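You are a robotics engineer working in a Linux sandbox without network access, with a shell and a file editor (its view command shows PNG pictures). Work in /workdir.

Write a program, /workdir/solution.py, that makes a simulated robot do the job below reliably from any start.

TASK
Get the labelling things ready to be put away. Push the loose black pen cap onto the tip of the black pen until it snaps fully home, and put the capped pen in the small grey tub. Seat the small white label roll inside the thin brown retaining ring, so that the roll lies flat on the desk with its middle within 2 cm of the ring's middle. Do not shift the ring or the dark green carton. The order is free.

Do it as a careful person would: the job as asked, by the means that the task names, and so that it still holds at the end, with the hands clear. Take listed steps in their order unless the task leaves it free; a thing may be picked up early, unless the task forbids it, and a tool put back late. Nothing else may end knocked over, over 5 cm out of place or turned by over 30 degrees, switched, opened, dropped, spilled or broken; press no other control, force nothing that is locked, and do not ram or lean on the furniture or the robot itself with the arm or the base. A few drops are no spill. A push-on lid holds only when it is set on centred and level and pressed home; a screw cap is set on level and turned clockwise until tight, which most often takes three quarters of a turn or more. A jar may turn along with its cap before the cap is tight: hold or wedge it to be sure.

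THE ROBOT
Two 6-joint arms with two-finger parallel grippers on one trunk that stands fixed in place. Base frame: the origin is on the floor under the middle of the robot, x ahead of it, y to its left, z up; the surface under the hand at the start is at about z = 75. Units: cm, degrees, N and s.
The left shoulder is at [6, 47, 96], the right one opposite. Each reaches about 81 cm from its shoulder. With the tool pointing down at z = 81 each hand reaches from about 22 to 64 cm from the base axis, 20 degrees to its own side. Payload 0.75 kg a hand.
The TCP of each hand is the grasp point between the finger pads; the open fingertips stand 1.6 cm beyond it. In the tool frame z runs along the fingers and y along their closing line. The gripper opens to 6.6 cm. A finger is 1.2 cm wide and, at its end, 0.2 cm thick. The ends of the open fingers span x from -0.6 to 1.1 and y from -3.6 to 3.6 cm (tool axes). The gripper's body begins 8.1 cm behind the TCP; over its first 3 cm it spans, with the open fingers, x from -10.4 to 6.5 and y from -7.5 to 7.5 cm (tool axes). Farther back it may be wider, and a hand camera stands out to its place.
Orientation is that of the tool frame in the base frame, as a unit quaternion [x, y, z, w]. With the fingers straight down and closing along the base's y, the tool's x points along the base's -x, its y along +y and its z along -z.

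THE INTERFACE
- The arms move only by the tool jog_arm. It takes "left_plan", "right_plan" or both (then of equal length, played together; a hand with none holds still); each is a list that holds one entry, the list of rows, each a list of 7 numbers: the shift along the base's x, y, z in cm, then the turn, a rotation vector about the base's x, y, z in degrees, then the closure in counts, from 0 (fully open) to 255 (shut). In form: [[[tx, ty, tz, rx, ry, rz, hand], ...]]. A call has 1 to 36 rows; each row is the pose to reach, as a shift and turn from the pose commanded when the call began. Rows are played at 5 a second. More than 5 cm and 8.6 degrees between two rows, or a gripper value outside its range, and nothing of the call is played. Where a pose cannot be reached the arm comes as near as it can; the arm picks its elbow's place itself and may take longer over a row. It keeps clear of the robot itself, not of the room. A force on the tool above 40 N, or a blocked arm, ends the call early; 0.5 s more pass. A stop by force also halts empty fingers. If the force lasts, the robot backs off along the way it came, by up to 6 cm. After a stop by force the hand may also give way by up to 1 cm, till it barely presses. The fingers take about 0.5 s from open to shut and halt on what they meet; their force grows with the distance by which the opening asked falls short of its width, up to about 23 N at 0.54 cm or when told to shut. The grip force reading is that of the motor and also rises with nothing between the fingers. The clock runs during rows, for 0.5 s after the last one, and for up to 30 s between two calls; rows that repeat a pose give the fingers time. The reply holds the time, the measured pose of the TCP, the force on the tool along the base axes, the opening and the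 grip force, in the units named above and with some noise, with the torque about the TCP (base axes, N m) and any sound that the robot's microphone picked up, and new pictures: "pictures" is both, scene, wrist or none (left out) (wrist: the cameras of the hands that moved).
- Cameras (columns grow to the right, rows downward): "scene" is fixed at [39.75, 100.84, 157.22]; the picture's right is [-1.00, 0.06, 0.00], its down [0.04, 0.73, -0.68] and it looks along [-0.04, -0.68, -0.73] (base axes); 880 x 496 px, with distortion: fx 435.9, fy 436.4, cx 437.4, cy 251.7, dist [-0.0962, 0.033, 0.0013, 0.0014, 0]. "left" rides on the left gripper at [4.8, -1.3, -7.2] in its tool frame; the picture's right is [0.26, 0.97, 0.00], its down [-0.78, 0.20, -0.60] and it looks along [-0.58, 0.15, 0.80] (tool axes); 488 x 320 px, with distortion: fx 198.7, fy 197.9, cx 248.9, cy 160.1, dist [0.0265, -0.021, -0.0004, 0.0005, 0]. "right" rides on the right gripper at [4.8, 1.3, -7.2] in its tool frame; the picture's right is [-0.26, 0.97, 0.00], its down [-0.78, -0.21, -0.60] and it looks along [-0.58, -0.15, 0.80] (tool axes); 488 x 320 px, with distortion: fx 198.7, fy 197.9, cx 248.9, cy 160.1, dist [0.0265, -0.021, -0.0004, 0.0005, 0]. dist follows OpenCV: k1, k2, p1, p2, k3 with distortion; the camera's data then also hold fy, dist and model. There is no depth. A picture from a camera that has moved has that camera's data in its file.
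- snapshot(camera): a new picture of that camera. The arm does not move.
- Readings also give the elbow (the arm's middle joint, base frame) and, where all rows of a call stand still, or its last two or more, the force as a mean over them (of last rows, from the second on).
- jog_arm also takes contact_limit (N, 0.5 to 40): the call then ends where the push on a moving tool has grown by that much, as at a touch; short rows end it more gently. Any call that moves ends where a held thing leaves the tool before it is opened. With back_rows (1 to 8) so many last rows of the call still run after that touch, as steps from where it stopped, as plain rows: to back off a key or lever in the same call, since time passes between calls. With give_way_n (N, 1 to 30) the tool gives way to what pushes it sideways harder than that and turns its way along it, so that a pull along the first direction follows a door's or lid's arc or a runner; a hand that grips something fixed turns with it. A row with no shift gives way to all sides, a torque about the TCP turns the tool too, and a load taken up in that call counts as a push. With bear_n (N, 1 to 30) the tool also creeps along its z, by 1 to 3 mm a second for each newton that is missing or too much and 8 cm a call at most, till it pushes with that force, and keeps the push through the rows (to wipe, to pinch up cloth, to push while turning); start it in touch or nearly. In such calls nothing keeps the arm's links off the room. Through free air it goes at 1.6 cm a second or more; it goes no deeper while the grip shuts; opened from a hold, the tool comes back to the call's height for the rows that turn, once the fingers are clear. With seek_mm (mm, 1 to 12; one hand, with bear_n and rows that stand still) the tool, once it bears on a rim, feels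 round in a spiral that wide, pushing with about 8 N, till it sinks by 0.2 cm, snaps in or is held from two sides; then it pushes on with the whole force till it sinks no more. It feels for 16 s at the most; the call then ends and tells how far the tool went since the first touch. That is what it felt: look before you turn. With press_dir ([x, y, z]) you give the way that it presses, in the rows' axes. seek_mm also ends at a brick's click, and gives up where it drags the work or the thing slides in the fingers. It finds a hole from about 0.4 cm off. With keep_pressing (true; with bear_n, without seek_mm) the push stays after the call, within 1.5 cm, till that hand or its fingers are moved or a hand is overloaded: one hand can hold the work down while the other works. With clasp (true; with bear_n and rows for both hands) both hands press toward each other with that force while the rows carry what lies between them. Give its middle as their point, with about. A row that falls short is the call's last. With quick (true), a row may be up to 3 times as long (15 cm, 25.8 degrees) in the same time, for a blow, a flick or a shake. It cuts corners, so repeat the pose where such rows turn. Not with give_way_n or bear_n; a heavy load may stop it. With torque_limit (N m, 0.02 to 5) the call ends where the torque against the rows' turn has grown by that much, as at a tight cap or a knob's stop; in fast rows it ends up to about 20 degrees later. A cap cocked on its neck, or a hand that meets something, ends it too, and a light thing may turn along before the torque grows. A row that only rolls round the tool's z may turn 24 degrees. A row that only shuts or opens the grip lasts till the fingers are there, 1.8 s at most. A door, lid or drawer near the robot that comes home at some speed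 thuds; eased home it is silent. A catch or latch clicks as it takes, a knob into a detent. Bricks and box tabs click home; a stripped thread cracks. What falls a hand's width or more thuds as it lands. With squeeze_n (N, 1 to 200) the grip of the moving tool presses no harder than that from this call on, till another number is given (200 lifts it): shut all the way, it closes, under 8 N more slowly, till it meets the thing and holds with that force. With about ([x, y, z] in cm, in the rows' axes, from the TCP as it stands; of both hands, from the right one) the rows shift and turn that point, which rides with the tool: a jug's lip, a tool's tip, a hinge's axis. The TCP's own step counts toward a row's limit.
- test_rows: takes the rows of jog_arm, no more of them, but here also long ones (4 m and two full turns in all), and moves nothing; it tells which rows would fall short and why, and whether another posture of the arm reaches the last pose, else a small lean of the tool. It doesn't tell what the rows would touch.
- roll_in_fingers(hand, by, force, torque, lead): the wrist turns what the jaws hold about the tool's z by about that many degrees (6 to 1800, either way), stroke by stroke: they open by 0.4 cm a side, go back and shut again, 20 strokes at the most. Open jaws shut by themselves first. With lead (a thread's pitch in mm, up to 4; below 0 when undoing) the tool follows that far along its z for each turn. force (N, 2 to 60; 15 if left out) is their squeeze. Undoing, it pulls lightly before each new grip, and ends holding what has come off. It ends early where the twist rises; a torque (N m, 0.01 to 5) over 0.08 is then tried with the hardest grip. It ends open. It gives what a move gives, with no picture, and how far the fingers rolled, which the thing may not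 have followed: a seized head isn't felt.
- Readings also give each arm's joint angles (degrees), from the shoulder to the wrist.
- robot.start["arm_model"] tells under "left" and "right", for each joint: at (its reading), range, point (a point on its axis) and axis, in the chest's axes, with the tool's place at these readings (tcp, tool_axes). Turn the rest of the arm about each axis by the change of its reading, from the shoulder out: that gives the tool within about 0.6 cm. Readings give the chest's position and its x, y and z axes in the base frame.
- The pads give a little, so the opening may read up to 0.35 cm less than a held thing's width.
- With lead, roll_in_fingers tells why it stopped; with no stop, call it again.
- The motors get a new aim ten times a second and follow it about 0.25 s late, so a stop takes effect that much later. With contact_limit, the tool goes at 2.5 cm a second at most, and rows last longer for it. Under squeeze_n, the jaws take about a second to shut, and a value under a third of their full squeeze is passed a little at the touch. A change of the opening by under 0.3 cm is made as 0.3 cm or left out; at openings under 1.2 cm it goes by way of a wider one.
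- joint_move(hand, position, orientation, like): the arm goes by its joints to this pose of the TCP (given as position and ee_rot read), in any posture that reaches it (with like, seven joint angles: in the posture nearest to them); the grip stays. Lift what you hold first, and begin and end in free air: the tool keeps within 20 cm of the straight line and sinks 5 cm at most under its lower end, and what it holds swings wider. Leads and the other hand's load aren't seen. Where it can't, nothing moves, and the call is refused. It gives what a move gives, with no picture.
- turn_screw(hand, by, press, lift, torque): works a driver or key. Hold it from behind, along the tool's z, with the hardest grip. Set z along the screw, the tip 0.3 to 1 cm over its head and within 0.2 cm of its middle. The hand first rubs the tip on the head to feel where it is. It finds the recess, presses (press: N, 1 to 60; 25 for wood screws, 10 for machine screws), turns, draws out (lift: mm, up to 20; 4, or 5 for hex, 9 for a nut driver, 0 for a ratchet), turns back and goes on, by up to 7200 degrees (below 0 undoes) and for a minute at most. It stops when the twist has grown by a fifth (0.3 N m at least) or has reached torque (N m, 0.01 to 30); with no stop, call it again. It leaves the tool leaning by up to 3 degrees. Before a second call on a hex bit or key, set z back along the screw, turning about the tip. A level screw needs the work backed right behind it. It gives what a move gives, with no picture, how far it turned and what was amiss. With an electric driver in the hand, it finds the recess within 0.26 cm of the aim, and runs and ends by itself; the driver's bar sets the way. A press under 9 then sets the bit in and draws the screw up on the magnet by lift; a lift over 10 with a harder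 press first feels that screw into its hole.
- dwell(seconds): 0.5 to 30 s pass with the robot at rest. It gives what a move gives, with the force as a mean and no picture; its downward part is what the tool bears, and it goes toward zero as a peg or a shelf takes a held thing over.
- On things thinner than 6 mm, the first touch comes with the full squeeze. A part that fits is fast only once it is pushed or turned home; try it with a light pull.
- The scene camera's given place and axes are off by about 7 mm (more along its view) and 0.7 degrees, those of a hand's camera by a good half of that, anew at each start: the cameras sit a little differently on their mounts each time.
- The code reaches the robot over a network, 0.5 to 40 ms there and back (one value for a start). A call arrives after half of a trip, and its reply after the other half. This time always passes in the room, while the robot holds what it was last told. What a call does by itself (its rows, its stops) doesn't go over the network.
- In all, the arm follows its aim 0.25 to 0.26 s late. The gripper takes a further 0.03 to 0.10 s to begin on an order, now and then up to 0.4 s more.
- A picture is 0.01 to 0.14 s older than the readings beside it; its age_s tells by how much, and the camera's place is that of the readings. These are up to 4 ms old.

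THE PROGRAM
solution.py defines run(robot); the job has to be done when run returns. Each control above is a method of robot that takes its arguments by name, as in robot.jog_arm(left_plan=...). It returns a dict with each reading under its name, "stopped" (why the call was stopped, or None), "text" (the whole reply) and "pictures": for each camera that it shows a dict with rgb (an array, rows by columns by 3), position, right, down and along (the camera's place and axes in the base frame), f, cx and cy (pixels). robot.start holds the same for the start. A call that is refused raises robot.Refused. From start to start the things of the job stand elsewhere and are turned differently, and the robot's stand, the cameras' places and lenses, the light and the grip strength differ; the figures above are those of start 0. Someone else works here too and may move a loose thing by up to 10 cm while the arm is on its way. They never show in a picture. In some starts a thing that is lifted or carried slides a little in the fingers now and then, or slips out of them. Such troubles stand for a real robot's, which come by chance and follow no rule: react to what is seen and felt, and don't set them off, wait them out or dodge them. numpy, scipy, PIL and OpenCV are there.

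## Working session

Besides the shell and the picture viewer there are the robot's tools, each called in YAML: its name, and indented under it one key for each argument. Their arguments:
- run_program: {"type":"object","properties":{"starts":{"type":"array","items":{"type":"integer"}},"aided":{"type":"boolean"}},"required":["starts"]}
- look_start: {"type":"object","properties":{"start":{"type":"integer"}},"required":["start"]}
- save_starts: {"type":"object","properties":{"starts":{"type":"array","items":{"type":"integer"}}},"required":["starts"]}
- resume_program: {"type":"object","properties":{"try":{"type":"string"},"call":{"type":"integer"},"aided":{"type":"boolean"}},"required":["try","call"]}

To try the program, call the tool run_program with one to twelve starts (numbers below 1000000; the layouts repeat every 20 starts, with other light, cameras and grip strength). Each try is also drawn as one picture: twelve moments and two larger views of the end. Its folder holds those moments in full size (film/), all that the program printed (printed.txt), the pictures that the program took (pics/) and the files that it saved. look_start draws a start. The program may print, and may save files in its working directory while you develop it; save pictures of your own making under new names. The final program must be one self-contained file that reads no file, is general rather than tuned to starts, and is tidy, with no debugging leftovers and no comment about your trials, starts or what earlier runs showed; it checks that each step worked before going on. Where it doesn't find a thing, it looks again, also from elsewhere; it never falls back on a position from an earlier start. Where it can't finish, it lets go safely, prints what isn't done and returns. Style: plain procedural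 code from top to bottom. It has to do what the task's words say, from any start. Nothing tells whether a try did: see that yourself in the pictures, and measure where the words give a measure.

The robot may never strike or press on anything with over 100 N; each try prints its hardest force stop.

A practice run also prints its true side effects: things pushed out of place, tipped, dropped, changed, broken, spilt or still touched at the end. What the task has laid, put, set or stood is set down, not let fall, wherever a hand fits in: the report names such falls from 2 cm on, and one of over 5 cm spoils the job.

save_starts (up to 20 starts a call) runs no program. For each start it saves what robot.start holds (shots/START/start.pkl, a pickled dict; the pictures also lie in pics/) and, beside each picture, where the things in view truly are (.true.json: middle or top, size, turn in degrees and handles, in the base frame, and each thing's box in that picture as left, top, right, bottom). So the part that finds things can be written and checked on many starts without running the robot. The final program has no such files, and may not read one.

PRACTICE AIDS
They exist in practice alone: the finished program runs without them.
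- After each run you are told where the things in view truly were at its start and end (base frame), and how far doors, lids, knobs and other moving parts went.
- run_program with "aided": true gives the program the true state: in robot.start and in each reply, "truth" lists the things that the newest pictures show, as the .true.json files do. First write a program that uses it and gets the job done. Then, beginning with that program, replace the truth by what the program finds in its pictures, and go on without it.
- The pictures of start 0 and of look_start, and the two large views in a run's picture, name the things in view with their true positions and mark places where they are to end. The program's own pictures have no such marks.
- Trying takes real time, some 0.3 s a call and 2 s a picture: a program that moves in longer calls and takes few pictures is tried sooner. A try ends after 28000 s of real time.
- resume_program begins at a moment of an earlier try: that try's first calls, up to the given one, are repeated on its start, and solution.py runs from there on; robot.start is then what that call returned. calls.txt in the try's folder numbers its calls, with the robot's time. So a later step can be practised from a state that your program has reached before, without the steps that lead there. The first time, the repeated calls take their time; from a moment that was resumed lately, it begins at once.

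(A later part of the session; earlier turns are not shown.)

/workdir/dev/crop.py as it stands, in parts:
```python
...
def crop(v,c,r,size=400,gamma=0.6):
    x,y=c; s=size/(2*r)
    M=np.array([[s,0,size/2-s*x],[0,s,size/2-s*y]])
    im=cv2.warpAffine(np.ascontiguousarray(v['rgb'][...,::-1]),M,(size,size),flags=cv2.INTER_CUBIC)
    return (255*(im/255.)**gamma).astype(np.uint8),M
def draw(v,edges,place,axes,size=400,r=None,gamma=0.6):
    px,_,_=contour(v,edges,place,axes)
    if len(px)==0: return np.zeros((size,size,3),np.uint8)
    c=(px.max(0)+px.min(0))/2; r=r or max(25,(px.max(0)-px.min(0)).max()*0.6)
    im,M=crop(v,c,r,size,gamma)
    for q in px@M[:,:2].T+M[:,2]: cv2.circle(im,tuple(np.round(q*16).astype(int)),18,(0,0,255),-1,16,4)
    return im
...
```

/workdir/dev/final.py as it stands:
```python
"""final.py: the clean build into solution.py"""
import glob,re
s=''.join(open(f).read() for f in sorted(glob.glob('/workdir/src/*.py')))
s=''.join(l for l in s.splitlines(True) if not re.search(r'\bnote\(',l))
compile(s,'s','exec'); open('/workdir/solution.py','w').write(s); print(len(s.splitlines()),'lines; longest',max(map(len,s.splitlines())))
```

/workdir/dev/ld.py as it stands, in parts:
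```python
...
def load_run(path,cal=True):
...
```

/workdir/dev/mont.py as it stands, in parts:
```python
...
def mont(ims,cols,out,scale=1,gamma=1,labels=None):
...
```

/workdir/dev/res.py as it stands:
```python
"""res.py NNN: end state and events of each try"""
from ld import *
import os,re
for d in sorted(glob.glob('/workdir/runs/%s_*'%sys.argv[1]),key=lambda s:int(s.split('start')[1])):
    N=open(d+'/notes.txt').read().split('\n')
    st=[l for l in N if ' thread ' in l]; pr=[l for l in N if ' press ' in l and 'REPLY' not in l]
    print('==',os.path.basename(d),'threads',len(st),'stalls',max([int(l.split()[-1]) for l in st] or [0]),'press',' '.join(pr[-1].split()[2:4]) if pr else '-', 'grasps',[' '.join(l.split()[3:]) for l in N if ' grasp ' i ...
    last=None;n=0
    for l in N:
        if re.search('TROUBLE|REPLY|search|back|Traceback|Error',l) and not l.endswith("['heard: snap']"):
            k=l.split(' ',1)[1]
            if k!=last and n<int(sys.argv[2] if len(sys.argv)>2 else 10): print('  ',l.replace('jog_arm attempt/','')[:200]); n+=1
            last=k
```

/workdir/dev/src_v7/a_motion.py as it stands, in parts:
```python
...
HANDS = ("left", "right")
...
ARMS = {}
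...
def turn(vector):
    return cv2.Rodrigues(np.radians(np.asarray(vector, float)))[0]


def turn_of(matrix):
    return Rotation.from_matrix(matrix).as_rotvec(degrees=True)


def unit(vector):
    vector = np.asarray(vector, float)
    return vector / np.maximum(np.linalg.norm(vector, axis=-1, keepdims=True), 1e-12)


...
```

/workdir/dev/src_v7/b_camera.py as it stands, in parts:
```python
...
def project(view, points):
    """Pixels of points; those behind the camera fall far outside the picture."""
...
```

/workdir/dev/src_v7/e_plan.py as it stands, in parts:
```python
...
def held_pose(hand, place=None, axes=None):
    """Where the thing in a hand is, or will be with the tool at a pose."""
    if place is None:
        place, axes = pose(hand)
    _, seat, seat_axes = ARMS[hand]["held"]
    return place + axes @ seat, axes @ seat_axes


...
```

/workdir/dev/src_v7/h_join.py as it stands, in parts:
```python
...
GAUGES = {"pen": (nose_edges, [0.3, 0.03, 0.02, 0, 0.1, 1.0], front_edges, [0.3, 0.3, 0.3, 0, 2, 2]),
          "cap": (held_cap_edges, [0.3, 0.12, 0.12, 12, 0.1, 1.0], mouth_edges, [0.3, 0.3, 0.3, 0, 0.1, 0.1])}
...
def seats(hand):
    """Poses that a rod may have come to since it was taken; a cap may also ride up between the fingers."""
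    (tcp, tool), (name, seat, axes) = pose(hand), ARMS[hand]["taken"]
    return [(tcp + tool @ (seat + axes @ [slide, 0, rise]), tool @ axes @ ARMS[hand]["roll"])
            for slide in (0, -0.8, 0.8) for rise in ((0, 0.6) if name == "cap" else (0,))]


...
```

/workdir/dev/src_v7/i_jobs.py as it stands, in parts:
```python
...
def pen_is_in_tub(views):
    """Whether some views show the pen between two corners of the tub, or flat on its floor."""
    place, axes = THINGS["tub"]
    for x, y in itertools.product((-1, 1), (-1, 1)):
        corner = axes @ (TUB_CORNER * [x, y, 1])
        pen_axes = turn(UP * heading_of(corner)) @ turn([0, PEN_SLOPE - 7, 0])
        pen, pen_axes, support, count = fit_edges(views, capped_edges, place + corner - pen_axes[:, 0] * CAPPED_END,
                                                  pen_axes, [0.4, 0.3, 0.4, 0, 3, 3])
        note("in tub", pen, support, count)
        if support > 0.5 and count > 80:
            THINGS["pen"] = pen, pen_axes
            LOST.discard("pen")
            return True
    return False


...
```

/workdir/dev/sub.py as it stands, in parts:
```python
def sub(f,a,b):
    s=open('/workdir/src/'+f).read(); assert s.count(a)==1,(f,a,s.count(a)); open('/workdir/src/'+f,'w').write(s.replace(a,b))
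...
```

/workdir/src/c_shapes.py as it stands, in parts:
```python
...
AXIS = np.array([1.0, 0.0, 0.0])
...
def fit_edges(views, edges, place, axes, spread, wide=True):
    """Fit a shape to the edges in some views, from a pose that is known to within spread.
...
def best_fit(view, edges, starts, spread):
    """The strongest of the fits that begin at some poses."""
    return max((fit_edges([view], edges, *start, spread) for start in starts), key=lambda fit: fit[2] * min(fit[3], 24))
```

View /workdir/v/a.png

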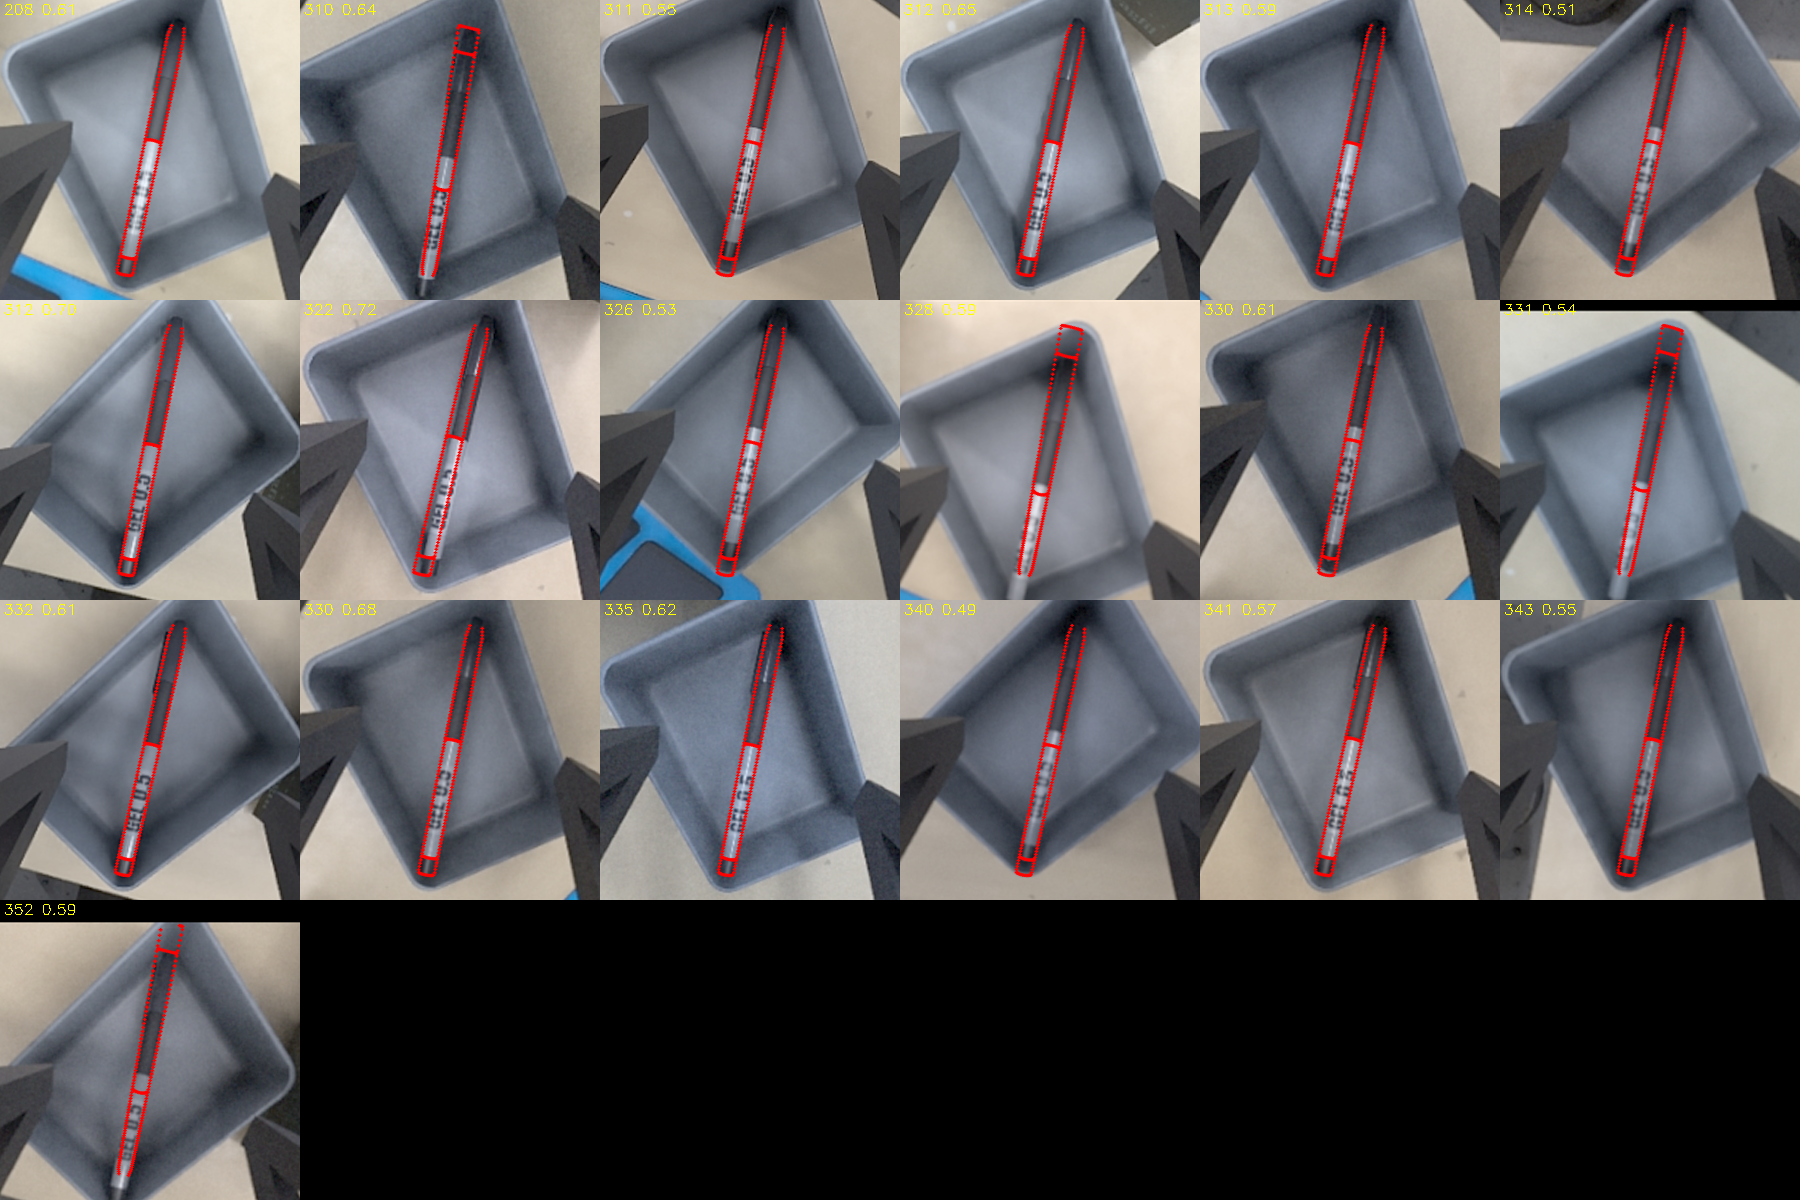

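```bash
cd /workdir/dev; python3 - <<'EOF'
from sub import *
sub('i_jobs.py','if support > 0.5 and count > 80:','if support > 0.45 and count > 80:')
sub('i_jobs.py','"""Whether some views show the pen between two corners of the tub, or flat on its floor."""','"""Whether some views show the capped pen between two corners of the tub."""')
EOF
python3 build.py t10.py
```

```text
(no output)
```

run_program:
  starts: [344,345,347,349,353,354]
  aided: true

```text
start 344: the program ran to its end; ended at 295 s after 189 calls; force stops 0; side effects: none; picture: runs/036_start344/film.png
truly, at the start (base frame, cm): gel pen middle [52.0, 4.2, 85.8], turned -90.0 degrees; desk waste tub middle [34.9, 22.5, 78.0], turned 5.0 degrees; small label roll middle [50.4, -14.9, 76.8], turned -16.0 degrees; bare desk strip top [42.7, 13.0, 75.0], turned -90.0 degrees; pen cap middle [47.7, -3.5, 85.7], turned 0.0 degrees; sealed cragfil carton middle [48.0, 0.0, 80.1], turned -90.0 degrees; brown rubber band middle [44.4, -30.4, 75.1], turned -89.0 degrees; tester switch middle [64.4, -24.6, 78.9], turned to -12.0 degrees (shut -12.0, open 12.0); bare phone screen middle [66.2, 13.5, 75.4], turned -93.0 degrees; silicone work mat middle [67.5, 13.0, 75.1], turned -89.0 degrees; lot h pouch middle [67.1, 3.2, 75.6]; protective film middle [66.9, 22.4, 75.6], its own corners [[58.4, 25.4, 75.6], [58.9, 18.5, 75.6], [74.6, 19.6, 75.6], [74.1, 26.5, 75.6]], 100% lying open; filmed phone screen middle [66.5, 22.5, 75.4], turned -86.0 degrees; sponge middle [62.0, -40.0, 76.6]; test key middle [69.8, -24.6, 78.8], slid to -0.0 (shut 0.0, open 0.2); screen tester middle [71.0, -19.0, 77.4], turned -90.0 degrees
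truly, at the end (base frame, cm): gel pen middle [34.4, 21.7, 77.9], turned -28.0 degrees; desk waste tub middle [35.0, 22.6, 78.0], turned 5.0 degrees; small label roll middle [44.5, -30.3, 76.8], turned -14.0 degrees; pen cap middle [37.7, 27.2, 76.2], turned 126.0 degrees; brown rubber band middle [44.4, -30.4, 75.1], turned -89.0 degrees; near dust flap of the y-series carton middle [56.7, 52.5, 86.7], turned to 142.0 degrees (shut 0.0, open 150.0); tester switch middle [64.4, -24.6, 78.9], turned to -12.0 degrees (shut -12.0, open 12.0); sponge middle [62.0, -40.0, 76.6]; y-series carton tuck flap middle [67.8, 46.1, 95.7], turned to 18.0 degrees (shut 4.0, open 90.0); y-series carton lid middle [67.8, 46.0, 90.4], turned to 100.0 degrees (shut 0.0, open 175.0); lot k pouch middle [67.1, 37.3, 77.2]; protective film middle [66.9, 22.4, 75.6], its own corners [[58.4, 25.4, 75.6], [58.9, 18.5, 75.6], [74.6, 19.6, 75.6], [74.1, 26.5, 75.6]], 100% lying open; filmed phone screen middle [66.5, 22.5, 75.4], turned -86.0 degrees; lot k pouch middle [67.0, 37.4, 76.3]; test key middle [69.8, -24.6, 78.8], slid to -0.0 (shut 0.0, open 0.2); lot k pouch middle [66.7, 37.3, 75.4]
truly, parts that move: tester switch turns from -12 (shut) to 12 (open) degrees: -12 at the start, -12 to -12 on the way, -12 at the end; test key slides from 0 (shut) to 2 (open) mm: -0 at the start, -0 to -0 on the way, -0 at the end; near dust flap of the y-series carton turns from 0 (shut) to 150 (open) degrees: 142 at the start, 142 to 142 on the way, 142 at the end; y-series carton tuck flap turns from 4 (shut) to 90 (open) degrees: 18 at the start, 18 to 18 on the way, 18 at the end; y-series carton lid turns from 0 (shut) to 175 (open) degrees: 100 at the start, 100 to 100 on the way, 100 at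 the end; contact bar turns from 0 (shut) to 110 (open) degrees: 110 at the start, 110 to 110 on the way, 110 at the end
cap_pen: the cap slipped out of the fingers
done: cap the pen
done: put the pen in the tub
done: seat the roll in the ring

start 345: the program ran to its end; ended at 283 s after 184 calls; force stops 0; side effects: none; picture: runs/036_start345/film.png
truly, at the start (base frame, cm): gel pen middle [52.0, 4.2, 85.8], turned -90.0 degrees; desk waste tub middle [40.2, 20.3, 78.0], turned 127.0 degrees; small label roll middle [48.3, -15.9, 76.8], turned -111.0 degrees; bare desk strip top [42.7, 13.0, 75.0], turned -90.0 degrees; pen cap middle [47.7, -3.5, 85.7], turned 0.0 degrees; brown rubber band middle [36.4, -14.5, 75.1], turned -89.0 degrees; sealed cragfil carton middle [48.0, 0.0, 80.1], turned -90.0 degrees; tester switch middle [64.4, -24.6, 78.9], turned to -12.0 degrees (shut -12.0, open 12.0); contact bar middle [74.2, -6.9, 85.2], turned to 110.0 degrees (shut 0.0, open 110.0); test key middle [69.8, -24.6, 78.8], slid to -0.0 (shut 0.0, open 0.2); lot h pouch middle [67.1, 3.2, 75.6]; screen tester middle [71.0, -19.0, 77.4], turned -90.0 degrees
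truly, at the end (base frame, cm): gel pen middle [41.3, 20.3, 77.9], turned 97.0 degrees; desk waste tub middle [40.2, 20.3, 78.0], turned 127.0 degrees; small label roll middle [36.5, -14.6, 76.8], turned -110.0 degrees; pen cap middle [34.8, 20.1, 76.4], turned 104.0 degrees; brown rubber band middle [36.4, -14.5, 75.1], turned -89.0 degrees; near dust flap of the y-series carton middle [56.7, 52.5, 86.7], turned to 142.0 degrees (shut 0.0, open 150.0); tester switch middle [64.4, -24.6, 78.9], turned to -12.0 degrees (shut -12.0, open 12.0); sponge middle [62.0, -40.0, 76.6]; y-series carton tuck flap middle [67.8, 46.1, 95.7], turned to 18.0 degrees (shut 4.0, open 90.0); y-series carton lid middle [67.8, 46.0, 90.4], turned to 100.0 degrees (shut 0.0, open 175.0); lot k pouch middle [67.1, 37.3, 77.2]; lot k pouch middle [67.0, 37.4, 76.3]; protective film middle [66.9, 22.4, 75.6], its own corners [[58.4, 25.4, 75.6], [58.9, 18.5, 75.6], [74.6, 19.6, 75.6], [74.1, 26.5, 75.6]], 100% lying open; filmed phone screen middle [66.5, 22.5, 75.4], turned -86.0 degrees; test key middle [69.8, -24.6, 78.8], slid to -0.0 (shut 0.0, open 0.2); lot k pouch middle [66.7, 37.3, 75.4]
truly, parts that move: tester switch turns from -12 (shut) to 12 (open) degrees: -12 at the start, -12 to -12 on the way, -12 at the end; contact bar turns from 0 (shut) to 110 (open) degrees: 110 at the start, 110 to 110 on the way, 110 at the end; test key slides from 0 (shut) to 2 (open) mm: -0 at the start, -0 to -0 on the way, -0 at the end; near dust flap of the y-series carton turns from 0 (shut) to 150 (open) degrees: 142 at the start, 142 to 142 on the way, 142 at the end; y-series carton tuck flap turns from 4 (shut) to 90 (open) degrees: 18 at the start, 18 to 18 on the way, 18 at the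 end; y-series carton lid turns from 0 (shut) to 175 (open) degrees: 100 at the start, 100 to 100 on the way, 100 at the end
cap_pen: the cap slipped out of the fingers
done: cap the pen
done: put the pen in the tub
done: seat the roll in the ring

start 347: the program ran to its end; ended at 289 s after 190 calls; force stops 0; side effects: none; picture: runs/036_start347/film.png
truly, at the start (base frame, cm): gel pen middle [52.0, 4.2, 85.8], turned -90.0 degrees; desk waste tub middle [38.8, 30.8, 78.0], turned -85.0 degrees; small label roll middle [43.0, -36.1, 76.8], turned 21.0 degrees; bare desk strip top [42.7, 13.0, 75.0], turned -90.0 degrees; pen cap middle [47.7, -3.5, 85.7], turned 0.0 degrees; brown rubber band middle [45.8, -16.9, 75.1], turned -89.0 degrees; sealed cragfil carton middle [48.0, 0.0, 80.1], turned -90.0 degrees; tester switch middle [64.4, -24.6, 78.9], turned to -12.0 degrees (shut -12.0, open 12.0); test key middle [69.8, -24.6, 78.8], slid to -0.0 (shut 0.0, open 0.2); sponge middle [62.0, -40.0, 76.6]; screen tester middle [71.0, -19.0, 77.4], turned -90.0 degrees; bare phone screen middle [66.2, 13.5, 75.4], turned -93.0 degrees; contact bar middle [74.2, -6.8, 85.2], turned to 110.0 degrees (shut 0.0, open 110.0); silicone work mat middle [67.5, 13.0, 75.1], turned -89.0 degrees; protective film middle [66.9, 22.5, 75.6], its own corners [[58.4, 25.4, 75.6], [58.9, 18.5, 75.6], [74.6, 19.6, 75.6], [74.1, 26.5, 75.6]], 100% lying open; filmed phone screen middle [66.5, 22.5, 75.4], turned -86.0 degrees
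truly, at the end (base frame, cm): gel pen middle [39.7, 30.3, 77.9], turned 70.0 degrees; desk waste tub middle [38.8, 30.8, 78.0], turned -85.0 degrees; small label roll middle [45.8, -16.8, 76.8], turned 8.0 degrees; bare desk strip top [42.7, 13.0, 75.0], turned -90.0 degrees; pen cap middle [34.2, 33.5, 76.3], turned 91.0 degrees; brown rubber band middle [45.8, -16.9, 75.1], turned -89.0 degrees; near dust flap of the y-series carton middle [56.7, 52.5, 86.7], turned to 142.0 degrees (shut 0.0, open 150.0); tester switch middle [64.4, -24.6, 78.9], turned to -12.0 degrees (shut -12.0, open 12.0); sponge middle [62.0, -40.0, 76.6]; y-series carton tuck flap middle [67.8, 46.1, 95.7], turned to 18.0 degrees (shut 4.0, open 90.0); y-series carton lid middle [67.8, 46.0, 90.4], turned to 100.0 degrees (shut 0.0, open 175.0); lot k pouch middle [67.1, 37.4, 77.2]; test key middle [69.8, -24.6, 78.8], slid to -0.0 (shut 0.0, open 0.2); lot k pouch middle [66.9, 37.4, 76.3]; protective film middle [66.9, 22.5, 75.6], its own corners [[58.4, 25.4, 75.6], [58.9, 18.5, 75.6], [74.6, 19.6, 75.6], [74.1, 26.5, 75.6]], 100% lying open; filmed phone screen middle [66.5, 22.5, 75.4], turned -86.0 degrees
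truly, parts that move: tester switch turns from -12 (shut) to 12 (open) degrees: -12 at the start, -12 to -12 on the way, -12 at the end; test key slides from 0 (shut) to 2 (open) mm: -0 at the start, -0 to -0 on the way, -0 at the end; contact bar turns from 0 (shut) to 110 (open) degrees: 110 at the start, 110 to 110 on the way, 110 at the end; near dust flap of the y-series carton turns from 0 (shut) to 150 (open) degrees: 142 at the start, 142 to 142 on the way, 142 at the end; y-series carton tuck flap turns from 4 (shut) to 90 (open) degrees: 18 at the start, 18 to 18 on the way, 18 at the end; y-series carton lid turns from 0 (shut) to 175 (open) degrees: 100 at the start, 100 to 100 on the way, 100 at the end
cap_pen: the cap slipped out of the fingers
done: cap the pen
done: put the pen in the tub
done: seat the roll in the ring

start 349: the program ran to its end; ended at 302 s after 189 calls; force stops 0; side effects: none; picture: runs/036_start349/film.png
truly, at the start (base frame, cm): gel pen middle [52.0, 4.2, 85.8], turned -90.0 degrees; desk waste tub middle [35.9, 14.5, 78.0], turned 97.0 degrees; small label roll middle [49.7, -20.4, 76.8], turned 175.0 degrees; bare desk strip top [42.7, 13.0, 75.0], turned -90.0 degrees; near dust flap of the y-series carton middle [56.7, 52.5, 86.7], turned to 142.0 degrees (shut 0.0, open 150.0); pen cap middle [47.7, -3.5, 85.7], turned 0.0 degrees; ink pad middle [62.0, 67.0, 75.6], turned -90.0 degrees; brown rubber band middle [37.8, -33.0, 75.1], turned -89.0 degrees; sealed cragfil carton middle [48.0, 0.0, 80.1], turned -90.0 degrees; y-series carton tuck flap middle [67.8, 46.1, 95.7], turned to 18.0 degrees (shut 4.0, open 90.0); y-series carton lid middle [67.8, 46.0, 90.4], turned to 100.0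 degrees (shut 0.0, open 175.0); rubber stamp middle [71.0, 67.0, 78.9], turned -90.0 degrees; tuck-top y-series carton middle [68.0, 52.0, 80.1], turned -92.0 degrees
truly, at the end (base frame, cm): gel pen middle [36.5, 15.1, 77.9], turned 130.0 degrees; desk waste tub middle [35.7, 14.4, 78.0], turned 97.0 degrees; small label roll middle [37.9, -33.0, 76.8], turned 177.0 degrees; bare desk strip top [42.7, 13.0, 75.0], turned -90.0 degrees; brown rubber band middle [37.8, -33.0, 75.1], turned -89.0 degrees; near dust flap of the y-series carton middle [56.7, 52.5, 86.7], turned to 142.0 degrees (shut 0.0, open 150.0); tester switch middle [64.4, -24.6, 78.9], turned to -12.0 degrees (shut -12.0, open 12.0); sponge middle [62.0, -40.0, 76.6]; y-series carton tuck flap middle [67.8, 46.1, 95.7], turned to 18.0 degrees (shut 4.0, open 90.0); pen cap middle [31.9, 10.6, 76.2], turned -67.0 degrees; y-series carton lid middle [67.8, 46.0, 90.4], turned to 100.0 degrees (shut 0.0, open 175.0); test key middle [69.8, -24.6, 78.8], slid to -0.0 (shut 0.0, open 0.2); lot k pouch middle [67.1, 37.3, 77.2]; lot k pouch middle [67.0, 37.4, 76.3]; protective film middle [66.9, 22.4, 75.6], its own corners [[58.4, 25.4, 75.6], [58.9, 18.5, 75.6], [74.6, 19.6, 75.6], [74.1, 26.5, 75.6]], 100% lying open; filmed phone screen middle [66.5, 22.5, 75.4], turned -86.0 degrees
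truly, parts that move: near dust flap of the y-series carton turns from 0 (shut) to 150 (open) degrees: 142 at the start, 142 to 142 on the way, 142 at the end; y-series carton tuck flap turns from 4 (shut) to 90 (open) degrees: 18 at the start, 18 to 18 on the way, 18 at the end; y-series carton lid turns from 0 (shut) to 175 (open) degrees: 100 at the start, 100 to 100 on the way, 100 at the end; tester switch turns from -12 (shut) to 12 (open) degrees: -12 at the start, -12 to -12 on the way, -12 at the end; test key slides from 0 (shut) to 2 (open) mm: -0 at the start, -0 to -0 on the way, -0 at the end; contact bar turns from 0 (shut) to 110 (open) degrees: 110 at the start, 110 to 110 on the way, 110 at the end
cap_pen: the cap slipped out of the fingers
done: cap the pen
done: put the pen in the tub
done: seat the roll in the ring

start 353: the program ran to its end; ended at 439 s after 292 calls; force stops 0; side effects: none; picture: runs/036_start353/film.png
truly, at the start (base frame, cm): gel pen middle [52.0, 4.2, 85.8], turned -90.0 degrees; desk waste tub middle [41.2, 29.4, 78.0], turned 149.0 degrees; small label roll middle [39.4, -17.7, 76.8], turned -102.0 degrees; bare desk strip top [42.7, 13.0, 75.0], turned -90.0 degrees; pen cap middle [47.7, -3.5, 85.7], turned 0.0 degrees; sealed cragfil carton middle [48.0, 0.0, 80.1], turned -90.0 degrees; brown rubber band middle [45.5, -36.0, 75.1], turned -89.0 degrees; tester switch middle [64.4, -24.6, 78.9], turned to -12.0 degrees (shut -12.0, open 12.0); bare phone screen middle [66.2, 13.5, 75.4], turned -93.0 degrees; silicone work mat middle [67.5, 13.0, 75.1], turned -89.0 degrees; lot h pouch middle [67.1, 3.2, 75.6]; protective film middle [66.9, 22.4, 75.6], its own corners [[58.4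, 25.4, 75.6], [58.9, 18.5, 75.6], [74.6, 19.6, 75.6], [74.1, 26.5, 75.6]], 100% lying open; filmed phone screen middle [66.5, 22.5, 75.4], turned -86.0 degrees; test key middle [69.8, -24.6, 78.8], slid to -0.0 (shut 0.0, open 0.2); contact bar middle [74.2, -6.9, 85.2], turned to 110.0 degrees (shut 0.0, open 110.0)
truly, at the end (base frame, cm): gel pen middle [42.2, 29.8, 77.9], turned 118.0 degrees; desk waste tub middle [41.2, 29.4, 78.0], turned 149.0 degrees; small label roll middle [45.5, -36.1, 76.8], turned -99.0 degrees; bare desk strip top [42.7, 13.0, 75.0], turned -90.0 degrees; pen cap middle [36.3, 27.2, 76.3], turned 159.0 degrees; brown rubber band middle [45.5, -36.0, 75.1], turned -89.0 degrees; near dust flap of the y-series carton middle [56.7, 52.5, 86.7], turned to 142.0 degrees (shut 0.0, open 150.0); tester switch middle [64.4, -24.6, 78.9], turned to -12.0 degrees (shut -12.0, open 12.0); sponge middle [62.0, -40.0, 76.6]; y-series carton tuck flap middle [67.8, 46.1, 95.7], turned to 18.0 degrees (shut 4.0, open 90.0); y-series carton lid middle [67.8, 46.0, 90.4], turned to 100.0 degrees (shut 0.0, open 175.0); lot k pouch middle [67.1, 37.3, 77.2]; protective film middle [66.9, 22.4, 75.6], its own corners [[58.4, 25.4, 75.6], [58.9, 18.5, 75.6], [74.6, 19.6, 75.6], [74.1, 26.5, 75.6]], 100% lying open; filmed phone screen middle [66.5, 22.5, 75.4], turned -86.0 degrees; lot k pouch middle [67.0, 37.4, 76.3]; lot k pouch middle [66.7, 37.3, 75.4]
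truly, parts that move: tester switch turns from -12 (shut) to 12 (open) degrees: -12 at the start, -12 to -12 on the way, -12 at the end; test key slides from 0 (shut) to 2 (open) mm: -0 at the start, -0 to -0 on the way, -0 at the end; contact bar turns from 0 (shut) to 110 (open) degrees: 110 at the start, 110 to 110 on the way, 110 at the end; near dust flap of the y-series carton turns from 0 (shut) to 150 (open) degrees: 142 at the start, 142 to 142 on the way, 142 at the end; y-series carton tuck flap turns from 4 (shut) to 90 (open) degrees: 18 at the start, 18 to 18 on the way, 18 at the end; y-series carton lid turns from 0 (shut) to 175 (open) degrees: 100 at the start, 100 to 100 on the way, 100 at the end
cap_pen: the cap slipped out of the fingers
cap_pen: the cap does not snap on
done: cap the pen
done: put the pen in the tub
done: seat the roll in the ring

start 354: the program ran to its end; ended at 283 s after 183 calls; force stops 0; side effects: none; picture: runs/036_start354/film.png
truly, at the start (base frame, cm): gel pen middle [52.0, 4.2, 85.8], turned -90.0 degrees; desk waste tub middle [36.0, 16.8, 78.0], turned 42.0 degrees; small label roll middle [38.0, -20.8, 76.8], turned -155.0 degrees; bare desk strip top [42.7, 13.0, 75.0], turned -90.0 degrees; pen cap middle [47.7, -3.5, 85.7], turned 0.0 degrees; near dust flap of the y-series carton middle [56.7, 52.5, 86.7], turned to 142.0 degrees (shut 0.0, open 150.0); sealed cragfil carton middle [48.0, 0.0, 80.1], turned -90.0 degrees; brown rubber band middle [38.4, -33.5, 75.1], turned -89.0 degrees; ink pad middle [62.0, 67.0, 75.6], turned -90.0 degrees; y-series carton tuck flap middle [67.8, 46.1, 95.7], turned to 18.0 degrees (shut 4.0, open 90.0); y-series carton lid middle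 [67.8, 46.0, 90.4], turned to 100.0 degrees (shut 0.0, open 175.0); tester switch middle [64.4, -24.6, 78.9], turned to -12.0 degrees (shut -12.0, open 12.0); rubber stamp middle [71.0, 67.0, 78.9], turned -90.0 degrees; tuck-top y-series carton middle [68.0, 52.0, 80.1], turned -92.0 degrees
truly, at the end (base frame, cm): gel pen middle [36.5, 16.8, 77.9], turned 88.0 degrees; desk waste tub middle [35.4, 17.1, 78.0], turned 42.0 degrees; small label roll middle [38.5, -33.5, 76.8], turned -155.0 degrees; bare desk strip top [42.7, 13.0, 75.0], turned -90.0 degrees; brown rubber band middle [38.4, -33.5, 75.1], turned -89.0 degrees; pen cap middle [30.1, 18.0, 76.3], turned 177.0 degrees; near dust flap of the y-series carton middle [56.7, 52.5, 86.7], turned to 142.0 degrees (shut 0.0, open 150.0); tester switch middle [64.4, -24.6, 78.9], turned to -12.0 degrees (shut -12.0, open 12.0); sponge middle [62.0, -40.0, 76.6]; y-series carton tuck flap middle [67.8, 46.1, 95.7], turned to 18.0 degrees (shut 4.0, open 90.0); y-series carton lid middle [67.8, 46.0, 90.4], turned to 100.0 degrees (shut 0.0, open 175.0); lot k pouch middle [67.1, 37.4, 77.2]; lot k pouch middle [66.9, 37.4, 76.3]; test key middle [69.8, -24.6, 78.8], slid to -0.0 (shut 0.0, open 0.2); protective film middle [66.9, 22.5, 75.6], its own corners [[58.4, 25.4, 75.6], [58.9, 18.5, 75.6], [74.6, 19.6, 75.6], [74.1, 26.5, 75.6]], 100% lying open; filmed phone screen middle [66.5, 22.5, 75.4], turned -86.0 degrees
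truly, parts that move: near dust flap of the y-series carton turns from 0 (shut) to 150 (open) degrees: 142 at the start, 142 to 142 on the way, 142 at the end; y-series carton tuck flap turns from 4 (shut) to 90 (open) degrees: 18 at the start, 18 to 18 on the way, 18 at the end; y-series carton lid turns from 0 (shut) to 175 (open) degrees: 100 at the start, 100 to 100 on the way, 100 at the end; tester switch turns from -12 (shut) to 12 (open) degrees: -12 at the start, -12 to -12 on the way, -12 at the end; test key slides from 0 (shut) to 2 (open) mm: -0 at the start, -0 to -0 on the way, -0 at the end; contact bar turns from 0 (shut) to 110 (open) degrees: 110 at the start, 110 to 110 on the way, 110 at the end
cap_pen: the cap slipped out of the fingers
done: cap the pen
done: put the pen in the tub
done: seat the roll in the ring
```

```bash
cd /workdir/dev; python3 final.py; python3 res.py 036; sed -n '/injected/,$p' ../runs/036_start353/notes.txt | grep -v " thread \| down" | head -60
```

```text
1728 lines; longest 120
== 036_start344 threads 10 stalls 0 press 6.0 5.14 grasps ['45 0 True 0.4', '45 0 True 0.4', '45 0 True 0.4'] 3 done
   72 TROUBLE injected drop right [44.0, 0.23, 94.08]
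   74 TROUBLE cap_pen the cap slipped out of the fingers
   82 search cap [48.29, 0.32, 85.46] 85.42
== 036_start345 threads 9 stalls 0 press 7.5 5.04 grasps ['45 0 True 0.4', '45 0 True 0.4', '45 0 True 0.4'] 3 done
   72 TROUBLE injected drop right [43.96, 0.32, 94.07]
   74 TROUBLE cap_pen the cap slipped out of the fingers
   82 search cap [46.86, 0.34, 85.62] 93.94
== 036_start347 threads 10 stalls 0 press 6.0 5.12 grasps ['45 0 True 0.4', '45 0 True 0.4', '45 0 True 0.4'] 3 done
   72 TROUBLE injected drop right [44.04, 0.21, 94.08]
   74 TROUBLE cap_pen the cap slipped out of the fingers
   82 search cap [47.53, 0.42, 85.59] 98.09
== 036_start349 threads 10 stalls 0 press 7.5 5.08 grasps ['45 0 True 0.4', '45 0 True 0.4', '45 0 True 0.4'] 3 done
   71 TROUBLE injected drop right [44.04, 0.07, 93.83]
   73 TROUBLE cap_pen the cap slipped out of the fingers
   81 search cap [44.44, 0.12, 85.89] 91.87
== 036_start353 threads 10 stalls 0 press 6.0 5.12 grasps ['45 0 True 0.4', '45 0 True 0.4', '45 0 True 0.4', '45 0 True 0.4', '40 0 True 0.32'] 3 done
   74 TROUBLE injected drop right [43.95, 0.22, 94.04]
   76 TROUBLE cap_pen the cap slipped out of the fingers
   84 search cap [47.73, 0.64, 85.58] 113.11
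   115 back 7.43 [-1.48, -0.03, 0.37]
   123 back 7.45 [-1.46, -0.09, 0.45]
   131 back 7.34 [-1.58, 0.05, 0.5]
   131 TROUBLE cap_pen the cap does not snap on
   134 back 11.36 [-1.58, 0.05, 0.62]
== 036_start354 threads 10 stalls 0 press 6.0 5.16 grasps ['45 0 True 0.4', '45 0 True 0.4', '45 0 True 0.4'] 3 done
   71 TROUBLE injected drop right [44.01, 0.19, 94.02]
   73 TROUBLE cap_pen the cap slipped out of the fingers
   81 search cap [47.67, 0.78, 85.62] 79.35
74 TROUBLE injected drop right [43.95, 0.22, 94.04]
76 TROUBLE cap_pen the cap slipped out of the fingers
84 search cap [47.73, 0.64, 85.58] 113.11
84 grasp 0 45 0 True 0.4
90 seen cap [47.74, 0.69, 85.42] 114.12
90 grasp 0 45 0 True 0.4
99 gap cap 1.1
106 gauge pen 0.66 51 0.78 48 moved [0.02, -0.01, -0.03] [-0.08, -0.02]
111 gauge pen 0.59 51 0.78 85 moved [-0.04, -0.01, -0.05] [0.13, 0.44]
111 gauge cap 0.4 34 0.29 14 moved [0.46, -0.19, -1.26] [-0.34, 0.01]
112 failed round
115 back 7.43 [-1.48, -0.03, 0.37]
119 gauge pen 0.57 51 0.75 67 moved [-0.04, -0.01, -0.05] [-0.64, -0.04]
119 gauge cap 0.45 35 0.15 14 moved [-0.34, -0.31, 0.8] [-0.82, -0.14]
120 failed round
123 back 7.45 [-1.46, -0.09, 0.45]
127 gauge pen 0.64 51 0.73 86 moved [0.05, 0.02, 0.08] [0.51, -0.23]
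127 gauge cap 0.44 34 0.42 14 moved [0.77, -0.17, -1.59] [-0.21, 0.02]
128 failed round
131 back 7.34 [-1.58, 0.05, 0.5]
131 TROUBLE cap_pen the cap does not snap on
134 back 11.36 [-1.58, 0.05, 0.62]
170 grasp 0 45 0 True 0.4
177 seen pen [48.1, 2.32, 85.45] -15.08
177 grasp 0 45 0 True 0.4
184 gap pen 0.84
190 grasp 0 45 0 True 0.4
196 seen cap [43.48, -26.57, 75.09] 45.23
196 grasp 0 40 0 True 0.32
204 gap cap 0.99
210 gauge pen 0.63 51 0.72 49 moved [0.48, 0.01, 0.07] [-1.16, 3.69]
215 gauge pen 0.55 51 0.8 69 moved [-0.06, -0.04, -0.22] [-0.01, 2.24]
215 gauge cap 0.6 32 0.96 15 moved [-0.11, 0.13, 0.64] [-0.29, -0.04]
219 gauge pen 0.69 51 0.78 64 moved [-0.02, 0.01, -0.0] [0.39, 0.43]
219 gauge cap 0.59 33 0.29 19 moved [0.2, 0.05, -0.54] [-0.04, 0.01]
232 press 1.5 5.21 [0.0, -0.0, -0.0]
233 press 3.0 5.22 [-0.01, 0.0, -0.03]
234 press 4.5 5.22 [-0.01, 0.0, -0.05]
235 REPLY jog_arm attempt/cap_pen/join/press/press/nudge/play None ['heard: snap']
235 press 6.0 5.12 [0.01, 0.0, -0.1]
249 seen tub [40.92, 29.96, 80.49] 59.8
253 tub [-0.38, -0.11, -0.02]
257 in tub [40.82, 31.29, 77.87] 0.23 172
257 in tub [41.94, 30.41, 77.48] 0.51 189
265 seen roll [39.8, -17.25, 78.38] -0.0
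273 gap roll 2.83
276 roll in hand [0.22, 0.12, 0.03] [-0.4, 0.03, 0.0] 0.77
278 roll in hand [0.02, 0.0, 0.04] [0.15, -0.08, 0.0] 0.76
280 roll in hand [-0.03, 0.05, -0.06] [-0.07, -0.11, -0.0] 0.75
280 seen ring [46.11, -35.46, 74.82] 0.0
291 seated [46.02, -35.56, 78.39] [-0.0, -0.0] 0.78 [46.16, -35.51, 74.81] 0.55
292 cpu 39.53
```

```bash
cd /workdir/dev; cat > an80.py <<'EOF'
from crop import *
import copy
L,V=load_run('../runs/036_start353')
ims=[];lab=[]
for v in V:
    if v['call'] in (90,110,111,126,127,214,215,218,219,196):
        a,t=L[v['call']][3]['state']
        if a['right']['held']:
            for h in HANDS: ARMS[h]['read']=a[h]['read']; ARMS[h]['held']=a[h]['held']
            p,ax=held_pose('right')
        else: p,ax=t['cap']
        im,M=crop(v,project(v,p+ax[:,0]*1.0),70,360,0.6); ims.append(im); lab.append('%d %s'%(v['call'],v['hand']))
        print(v['call'],[ (x['centre'],x.get('yaw'),x.get('tilt'),x.get('size')) for x in v['truth'] or [] if x['name']=='pen cap'], turn_of(a['right'].get('roll',np.eye(3))))
mont(ims,5,'/workdir/v/a.png',1,1,lab)
EOF
python3 an80.py
```

```text
90 [([47.6, 0.5, 85.7], 23.0, 90, [1.0, 1.3, 4.2])] [-22.15   0.     0.  ]
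110 [([43.9, 0.2, 94.1], 0.0, 89, [1.0, 1.3, 4.2])] [-157.52   -0.     -0.  ]
111 [([43.9, 0.2, 94.1], 0.0, 89, [1.0, 1.3, 4.2])] [-157.52   -0.     -0.  ]
126 [([43.9, 0.2, 94.2], -1.0, 90, [1.0, 1.3, 4.2])] [-157.52   -0.     -0.  ]
127 [([43.9, 0.2, 94.2], -1.0, 90, [1.0, 1.3, 4.2])] [-157.52   -0.     -0.  ]
196 [([43.4, -27.0, 75.4], -46.0, 90, [1.0, 1.3, 4.2])] [-157.52   -0.     -0.  ]
214 [([43.7, 0.1, 94.6], -2.0, 92, [1.0, 1.3, 4.2])] [-158.   -0.   -0.]
215 [([43.7, 0.1, 94.6], -2.0, 92, [1.0, 1.3, 4.2])] [-158.   -0.   -0.]
218 [([43.7, 0.1, 94.6], -2.0, 92, [1.0, 1.3, 4.2])] [-158.   -0.   -0.]
219 [([43.7, 0.1, 94.6], -2.0, 92, [1.0, 1.3, 4.2])] [-158.   -0.   -0.]
```

View /workdir/v/a.png

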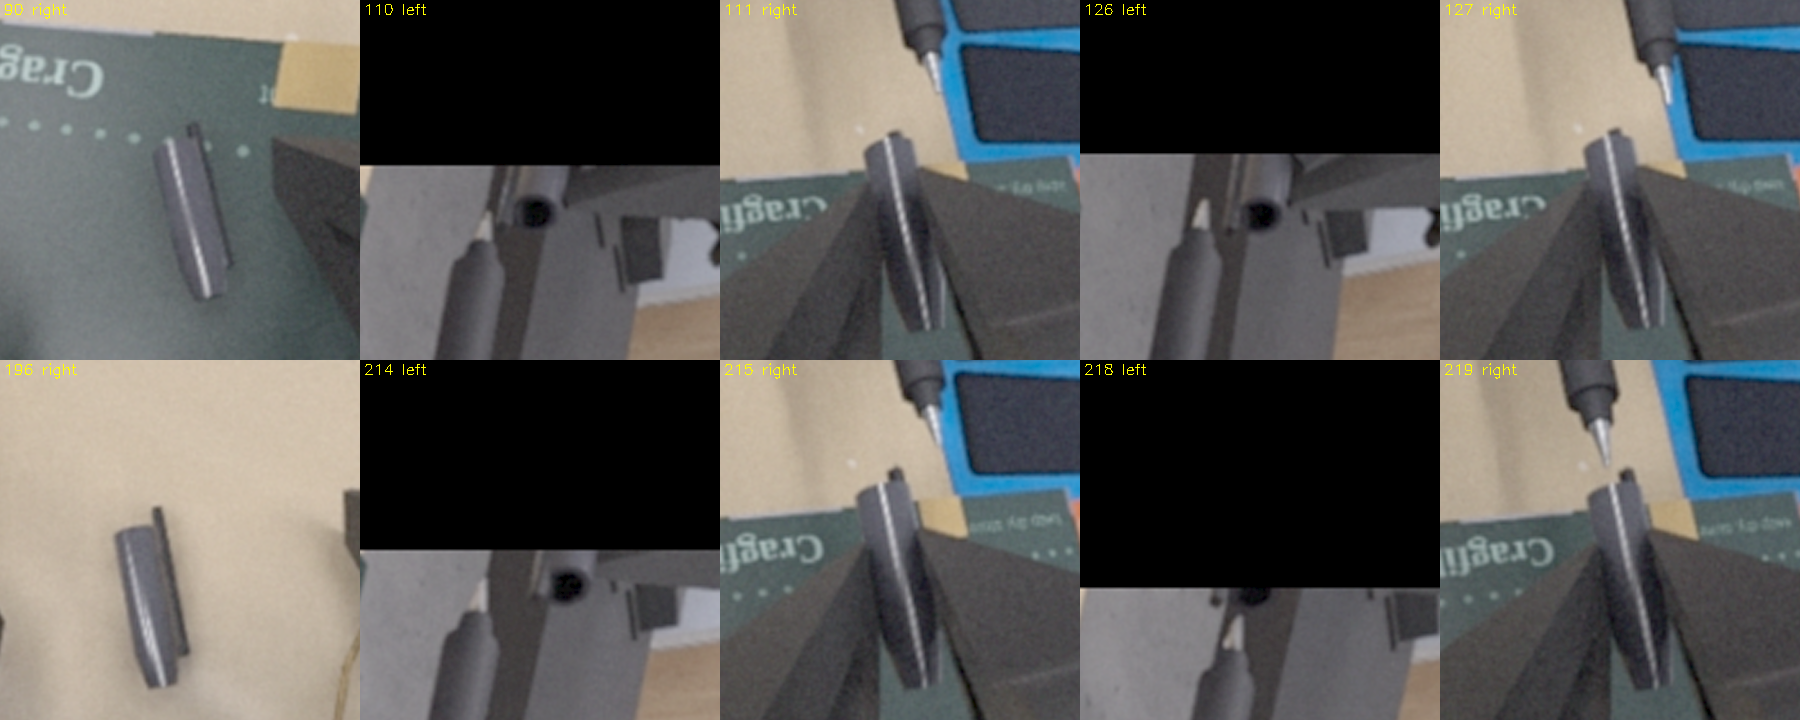

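```bash
cd /workdir/dev; cat an64.py | head -40; cat > an81.py <<'EOF'
from crop import *
import copy
L,V=load_run('../runs/036_start353')
ims=[];lab=[]
for c in (111,127,215):
    a,t=copy.deepcopy(L[c][3]['state'])
    for h in HANDS: ARMS[h].update(a[h])
    views={v['hand']:v for v in V if v['call'] in (c-1,c)}
    hand='right'; place,axes=held_pose(hand)
    own_edges, own_spread, edges, spread = GAUGES['cap']
    f=best_fit(views[hand], own_edges, seats(hand), own_spread)
    print(c,'own',(f[0]-place)@axes,turn_of(axes.T@f[1]),f[2:])
    ims.append(draw(views[hand],own_edges,*f[:2],size=360)); lab.append('own')
    rolled = axes @ turn(AXIS * turn_of(axes.T @ f[1]))
    ims.append(draw(views['left'],edges,place,rolled,size=360,r=40)); lab.append('start')
    across = unit(np.cross(axes[:, 0], place - views['left']["eye"]))
    fs=[]
    for x in (0,-0.8,0.8):
        for y in (0,-0.5,0.5,-1,1):
            g=fit_edges([views['left']],edges,place + axes[:, 0] * x + across * y,rolled,spread); fs.append(g)
            print('  ',x,y,(g[0]-place)@axes,round(g[2],2),g[3])
    g=max(fs,key=lambda fit: fit[2] * min(fit[3], 24))
    ims.append(draw(views['left'],edges,*g[:2],size=360,r=40)); lab.append('best')
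mont(ims,3,'/workdir/v/a.png',1,1,lab)
EOF
python3 an81.py
```

```text
"""own-camera cap fit on logged gauge pictures"""
from crop import *
import copy
G=pickle.load(open('gauges.pkl','rb'))
def setup(g):
    ARMS.update(copy.deepcopy(g['arms']))
    return {h:view_of(dict(pictures=g[h]),h) for h in HANDS}
def own(views):
    (tcp, tool), (_, seat, seat_axes) = pose('right'), ARMS['right']["taken"]
    slid = [(tcp + tool @ (seat + seat_axes[:, 0] * x), tool @ seat_axes) for x in (0, -0.8, 0.8)]
    f=best_fit(views['right'], GAUGES['cap'][0], slid, GAUGES['cap'][1])
    return f,(f[0]-slid[0][0])@slid[0][1]
def pic(v,f,edges,size=200,r=36):
    im,M=crop(v,project(v,f[0]+1.3*f[1][:,0]),r,size,0.5)
    for q in contour(v,edges,f[0],f[1])[0]@M[:,:2].T+M[:,2]: cv2.circle(im,tuple(np.round(q*16).astype(int)),12,(0,0,255),-1,16,4)
    return im
def pick():
    seen={};S=[]
    for g in G:
        n=seen[g['run']]=seen.get(g['run'],0)+1
        if n==1 or (g['run'].startswith('032')) or (g['run']=='028_start50' and n%5==0) or (g['run'].startswith('029') and n%4==0): S.append(g)
    return S
if __name__=='__main__':
    ims=[];lab=[]
    for g in pick():
        V=setup(g); f,d=own(V)
        ims.append(pic(V['right'],f,GAUGES['cap'][0])); lab.append('%s %d %.2f %.2f'%(g['run'].split('start')[1],g['call'],f[2],d[1]))
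    mont(ims,9,'/workdir/v/a.png',labels=lab)
111 own [-0.02 -0.26 -0.03] [-164.82    0.6     1.52] (np.float64(0.39819101902745146), 34)
   0 0 [0. 0. 0.] 0.0 0
   0 -0.5 [-0.    0.04 -0.5 ] 0.0 0
   0 0.5 [ 0.   -0.04  0.5 ] 0.0 0
   0 -1 [-0.08 -0.   -1.15] 0.28 14
   0 1 [ 0.   -0.08  1.  ] 0.0 0
   -0.8 0 [-0.8  0.  -0. ] 0.0 0
   -0.8 -0.5 [-0.8   0.04 -0.5 ] 0.0 0
   -0.8 0.5 [-0.8  -0.04  0.5 ] 0.0 0
   -0.8 -1 [-0.76  0.13 -1.12] 0.23 15
   -0.8 1 [-0.79 -0.08  1.  ] 0.13 17
   0.8 0 [ 0.8 -0.   0. ] 0.0 0
   0.8 -0.5 [ 0.8   0.04 -0.5 ] 0.0 0
   0.8 0.5 [ 0.8  -0.04  0.5 ] 0.0 0
   0.8 -1 [ 0.96  0.23 -1.27] 0.29 14
   0.8 1 [ 0.8  -0.08  1.  ] 0.0 0
127 own [-0.01 -0.26 -0.08] [-166.4     0.06   -4.24] (np.float64(0.43734899533104027), 34)
   0 0 [0. 0. 0.] 0.0 0
   0 -0.5 [-0.    0.04 -0.5 ] 0.0 0
   0 0.5 [ 0.   -0.04  0.5 ] 0.0 0
   0 -1 [ 0.44  0.45 -1.47] 0.34 14
   0 1 [ 0.   -0.07  1.  ] 0.0 0
   -0.8 0 [-0.8 -0.  -0. ] 0.0 0
   -0.8 -0.5 [-0.8   0.04 -0.5 ] 0.0 0
   -0.8 0.5 [-0.8  -0.04  0.5 ] 0.0 0
   -0.8 -1 [-0.8   0.07 -1.04] 0.17 15
   -0.8 1 [-0.81 -0.09  1.01] 0.2 14
   0.8 0 [0.8 0.  0. ] 0.0 0
   0.8 -0.5 [ 0.8   0.04 -0.5 ] 0.0 0
   0.8 0.5 [ 0.8  -0.04  0.5 ] 0.0 0
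   0.8 -1 [ 0.44 -0.3  -1.58] 0.42 14
   0.8 1 [ 0.8  -0.07  1.  ] 0.0 0
215 own [0.09 0.18 0.14] [-153.3     0.58    1.39] (np.float64(0.5982967988002306), 32)
   0 0 [0.12 0.01 0.64] 0.96 14
   0 -0.5 [-0.04 -0.02 -0.4 ] 0.21 15
   0 0.5 [0.13 0.06 0.67] 0.96 14
   0 -1 [-0.05 -0.02 -0.41] 0.18 14
   0 1 [0.07 0.06 0.68] 0.96 14
   -0.8 0 [-0.8  0.  -0. ] 0.0 0
   -0.8 -0.5 [-0.8   0.03 -0.5 ] 0.0 0
   -0.8 0.5 [-0.8  -0.03  0.5 ] 0.0 0
   -0.8 -1 [-0.8   0.06 -1.  ] 0.0 0
   -0.8 1 [-0.8  -0.06  1.  ] 0.0 0
   0.8 0 [ 0.78 -0.04  0.09] 0.19 15
   0.8 -0.5 [0.84 0.   0.06] 0.13 15
   0.8 0.5 [ 0.47 -0.34  0.58] 0.96 15
   0.8 -1 [ 1.08  0.3  -1.04] 0.16 18
   0.8 1 [ 0.46 -0.31  0.59] 0.96 15
```

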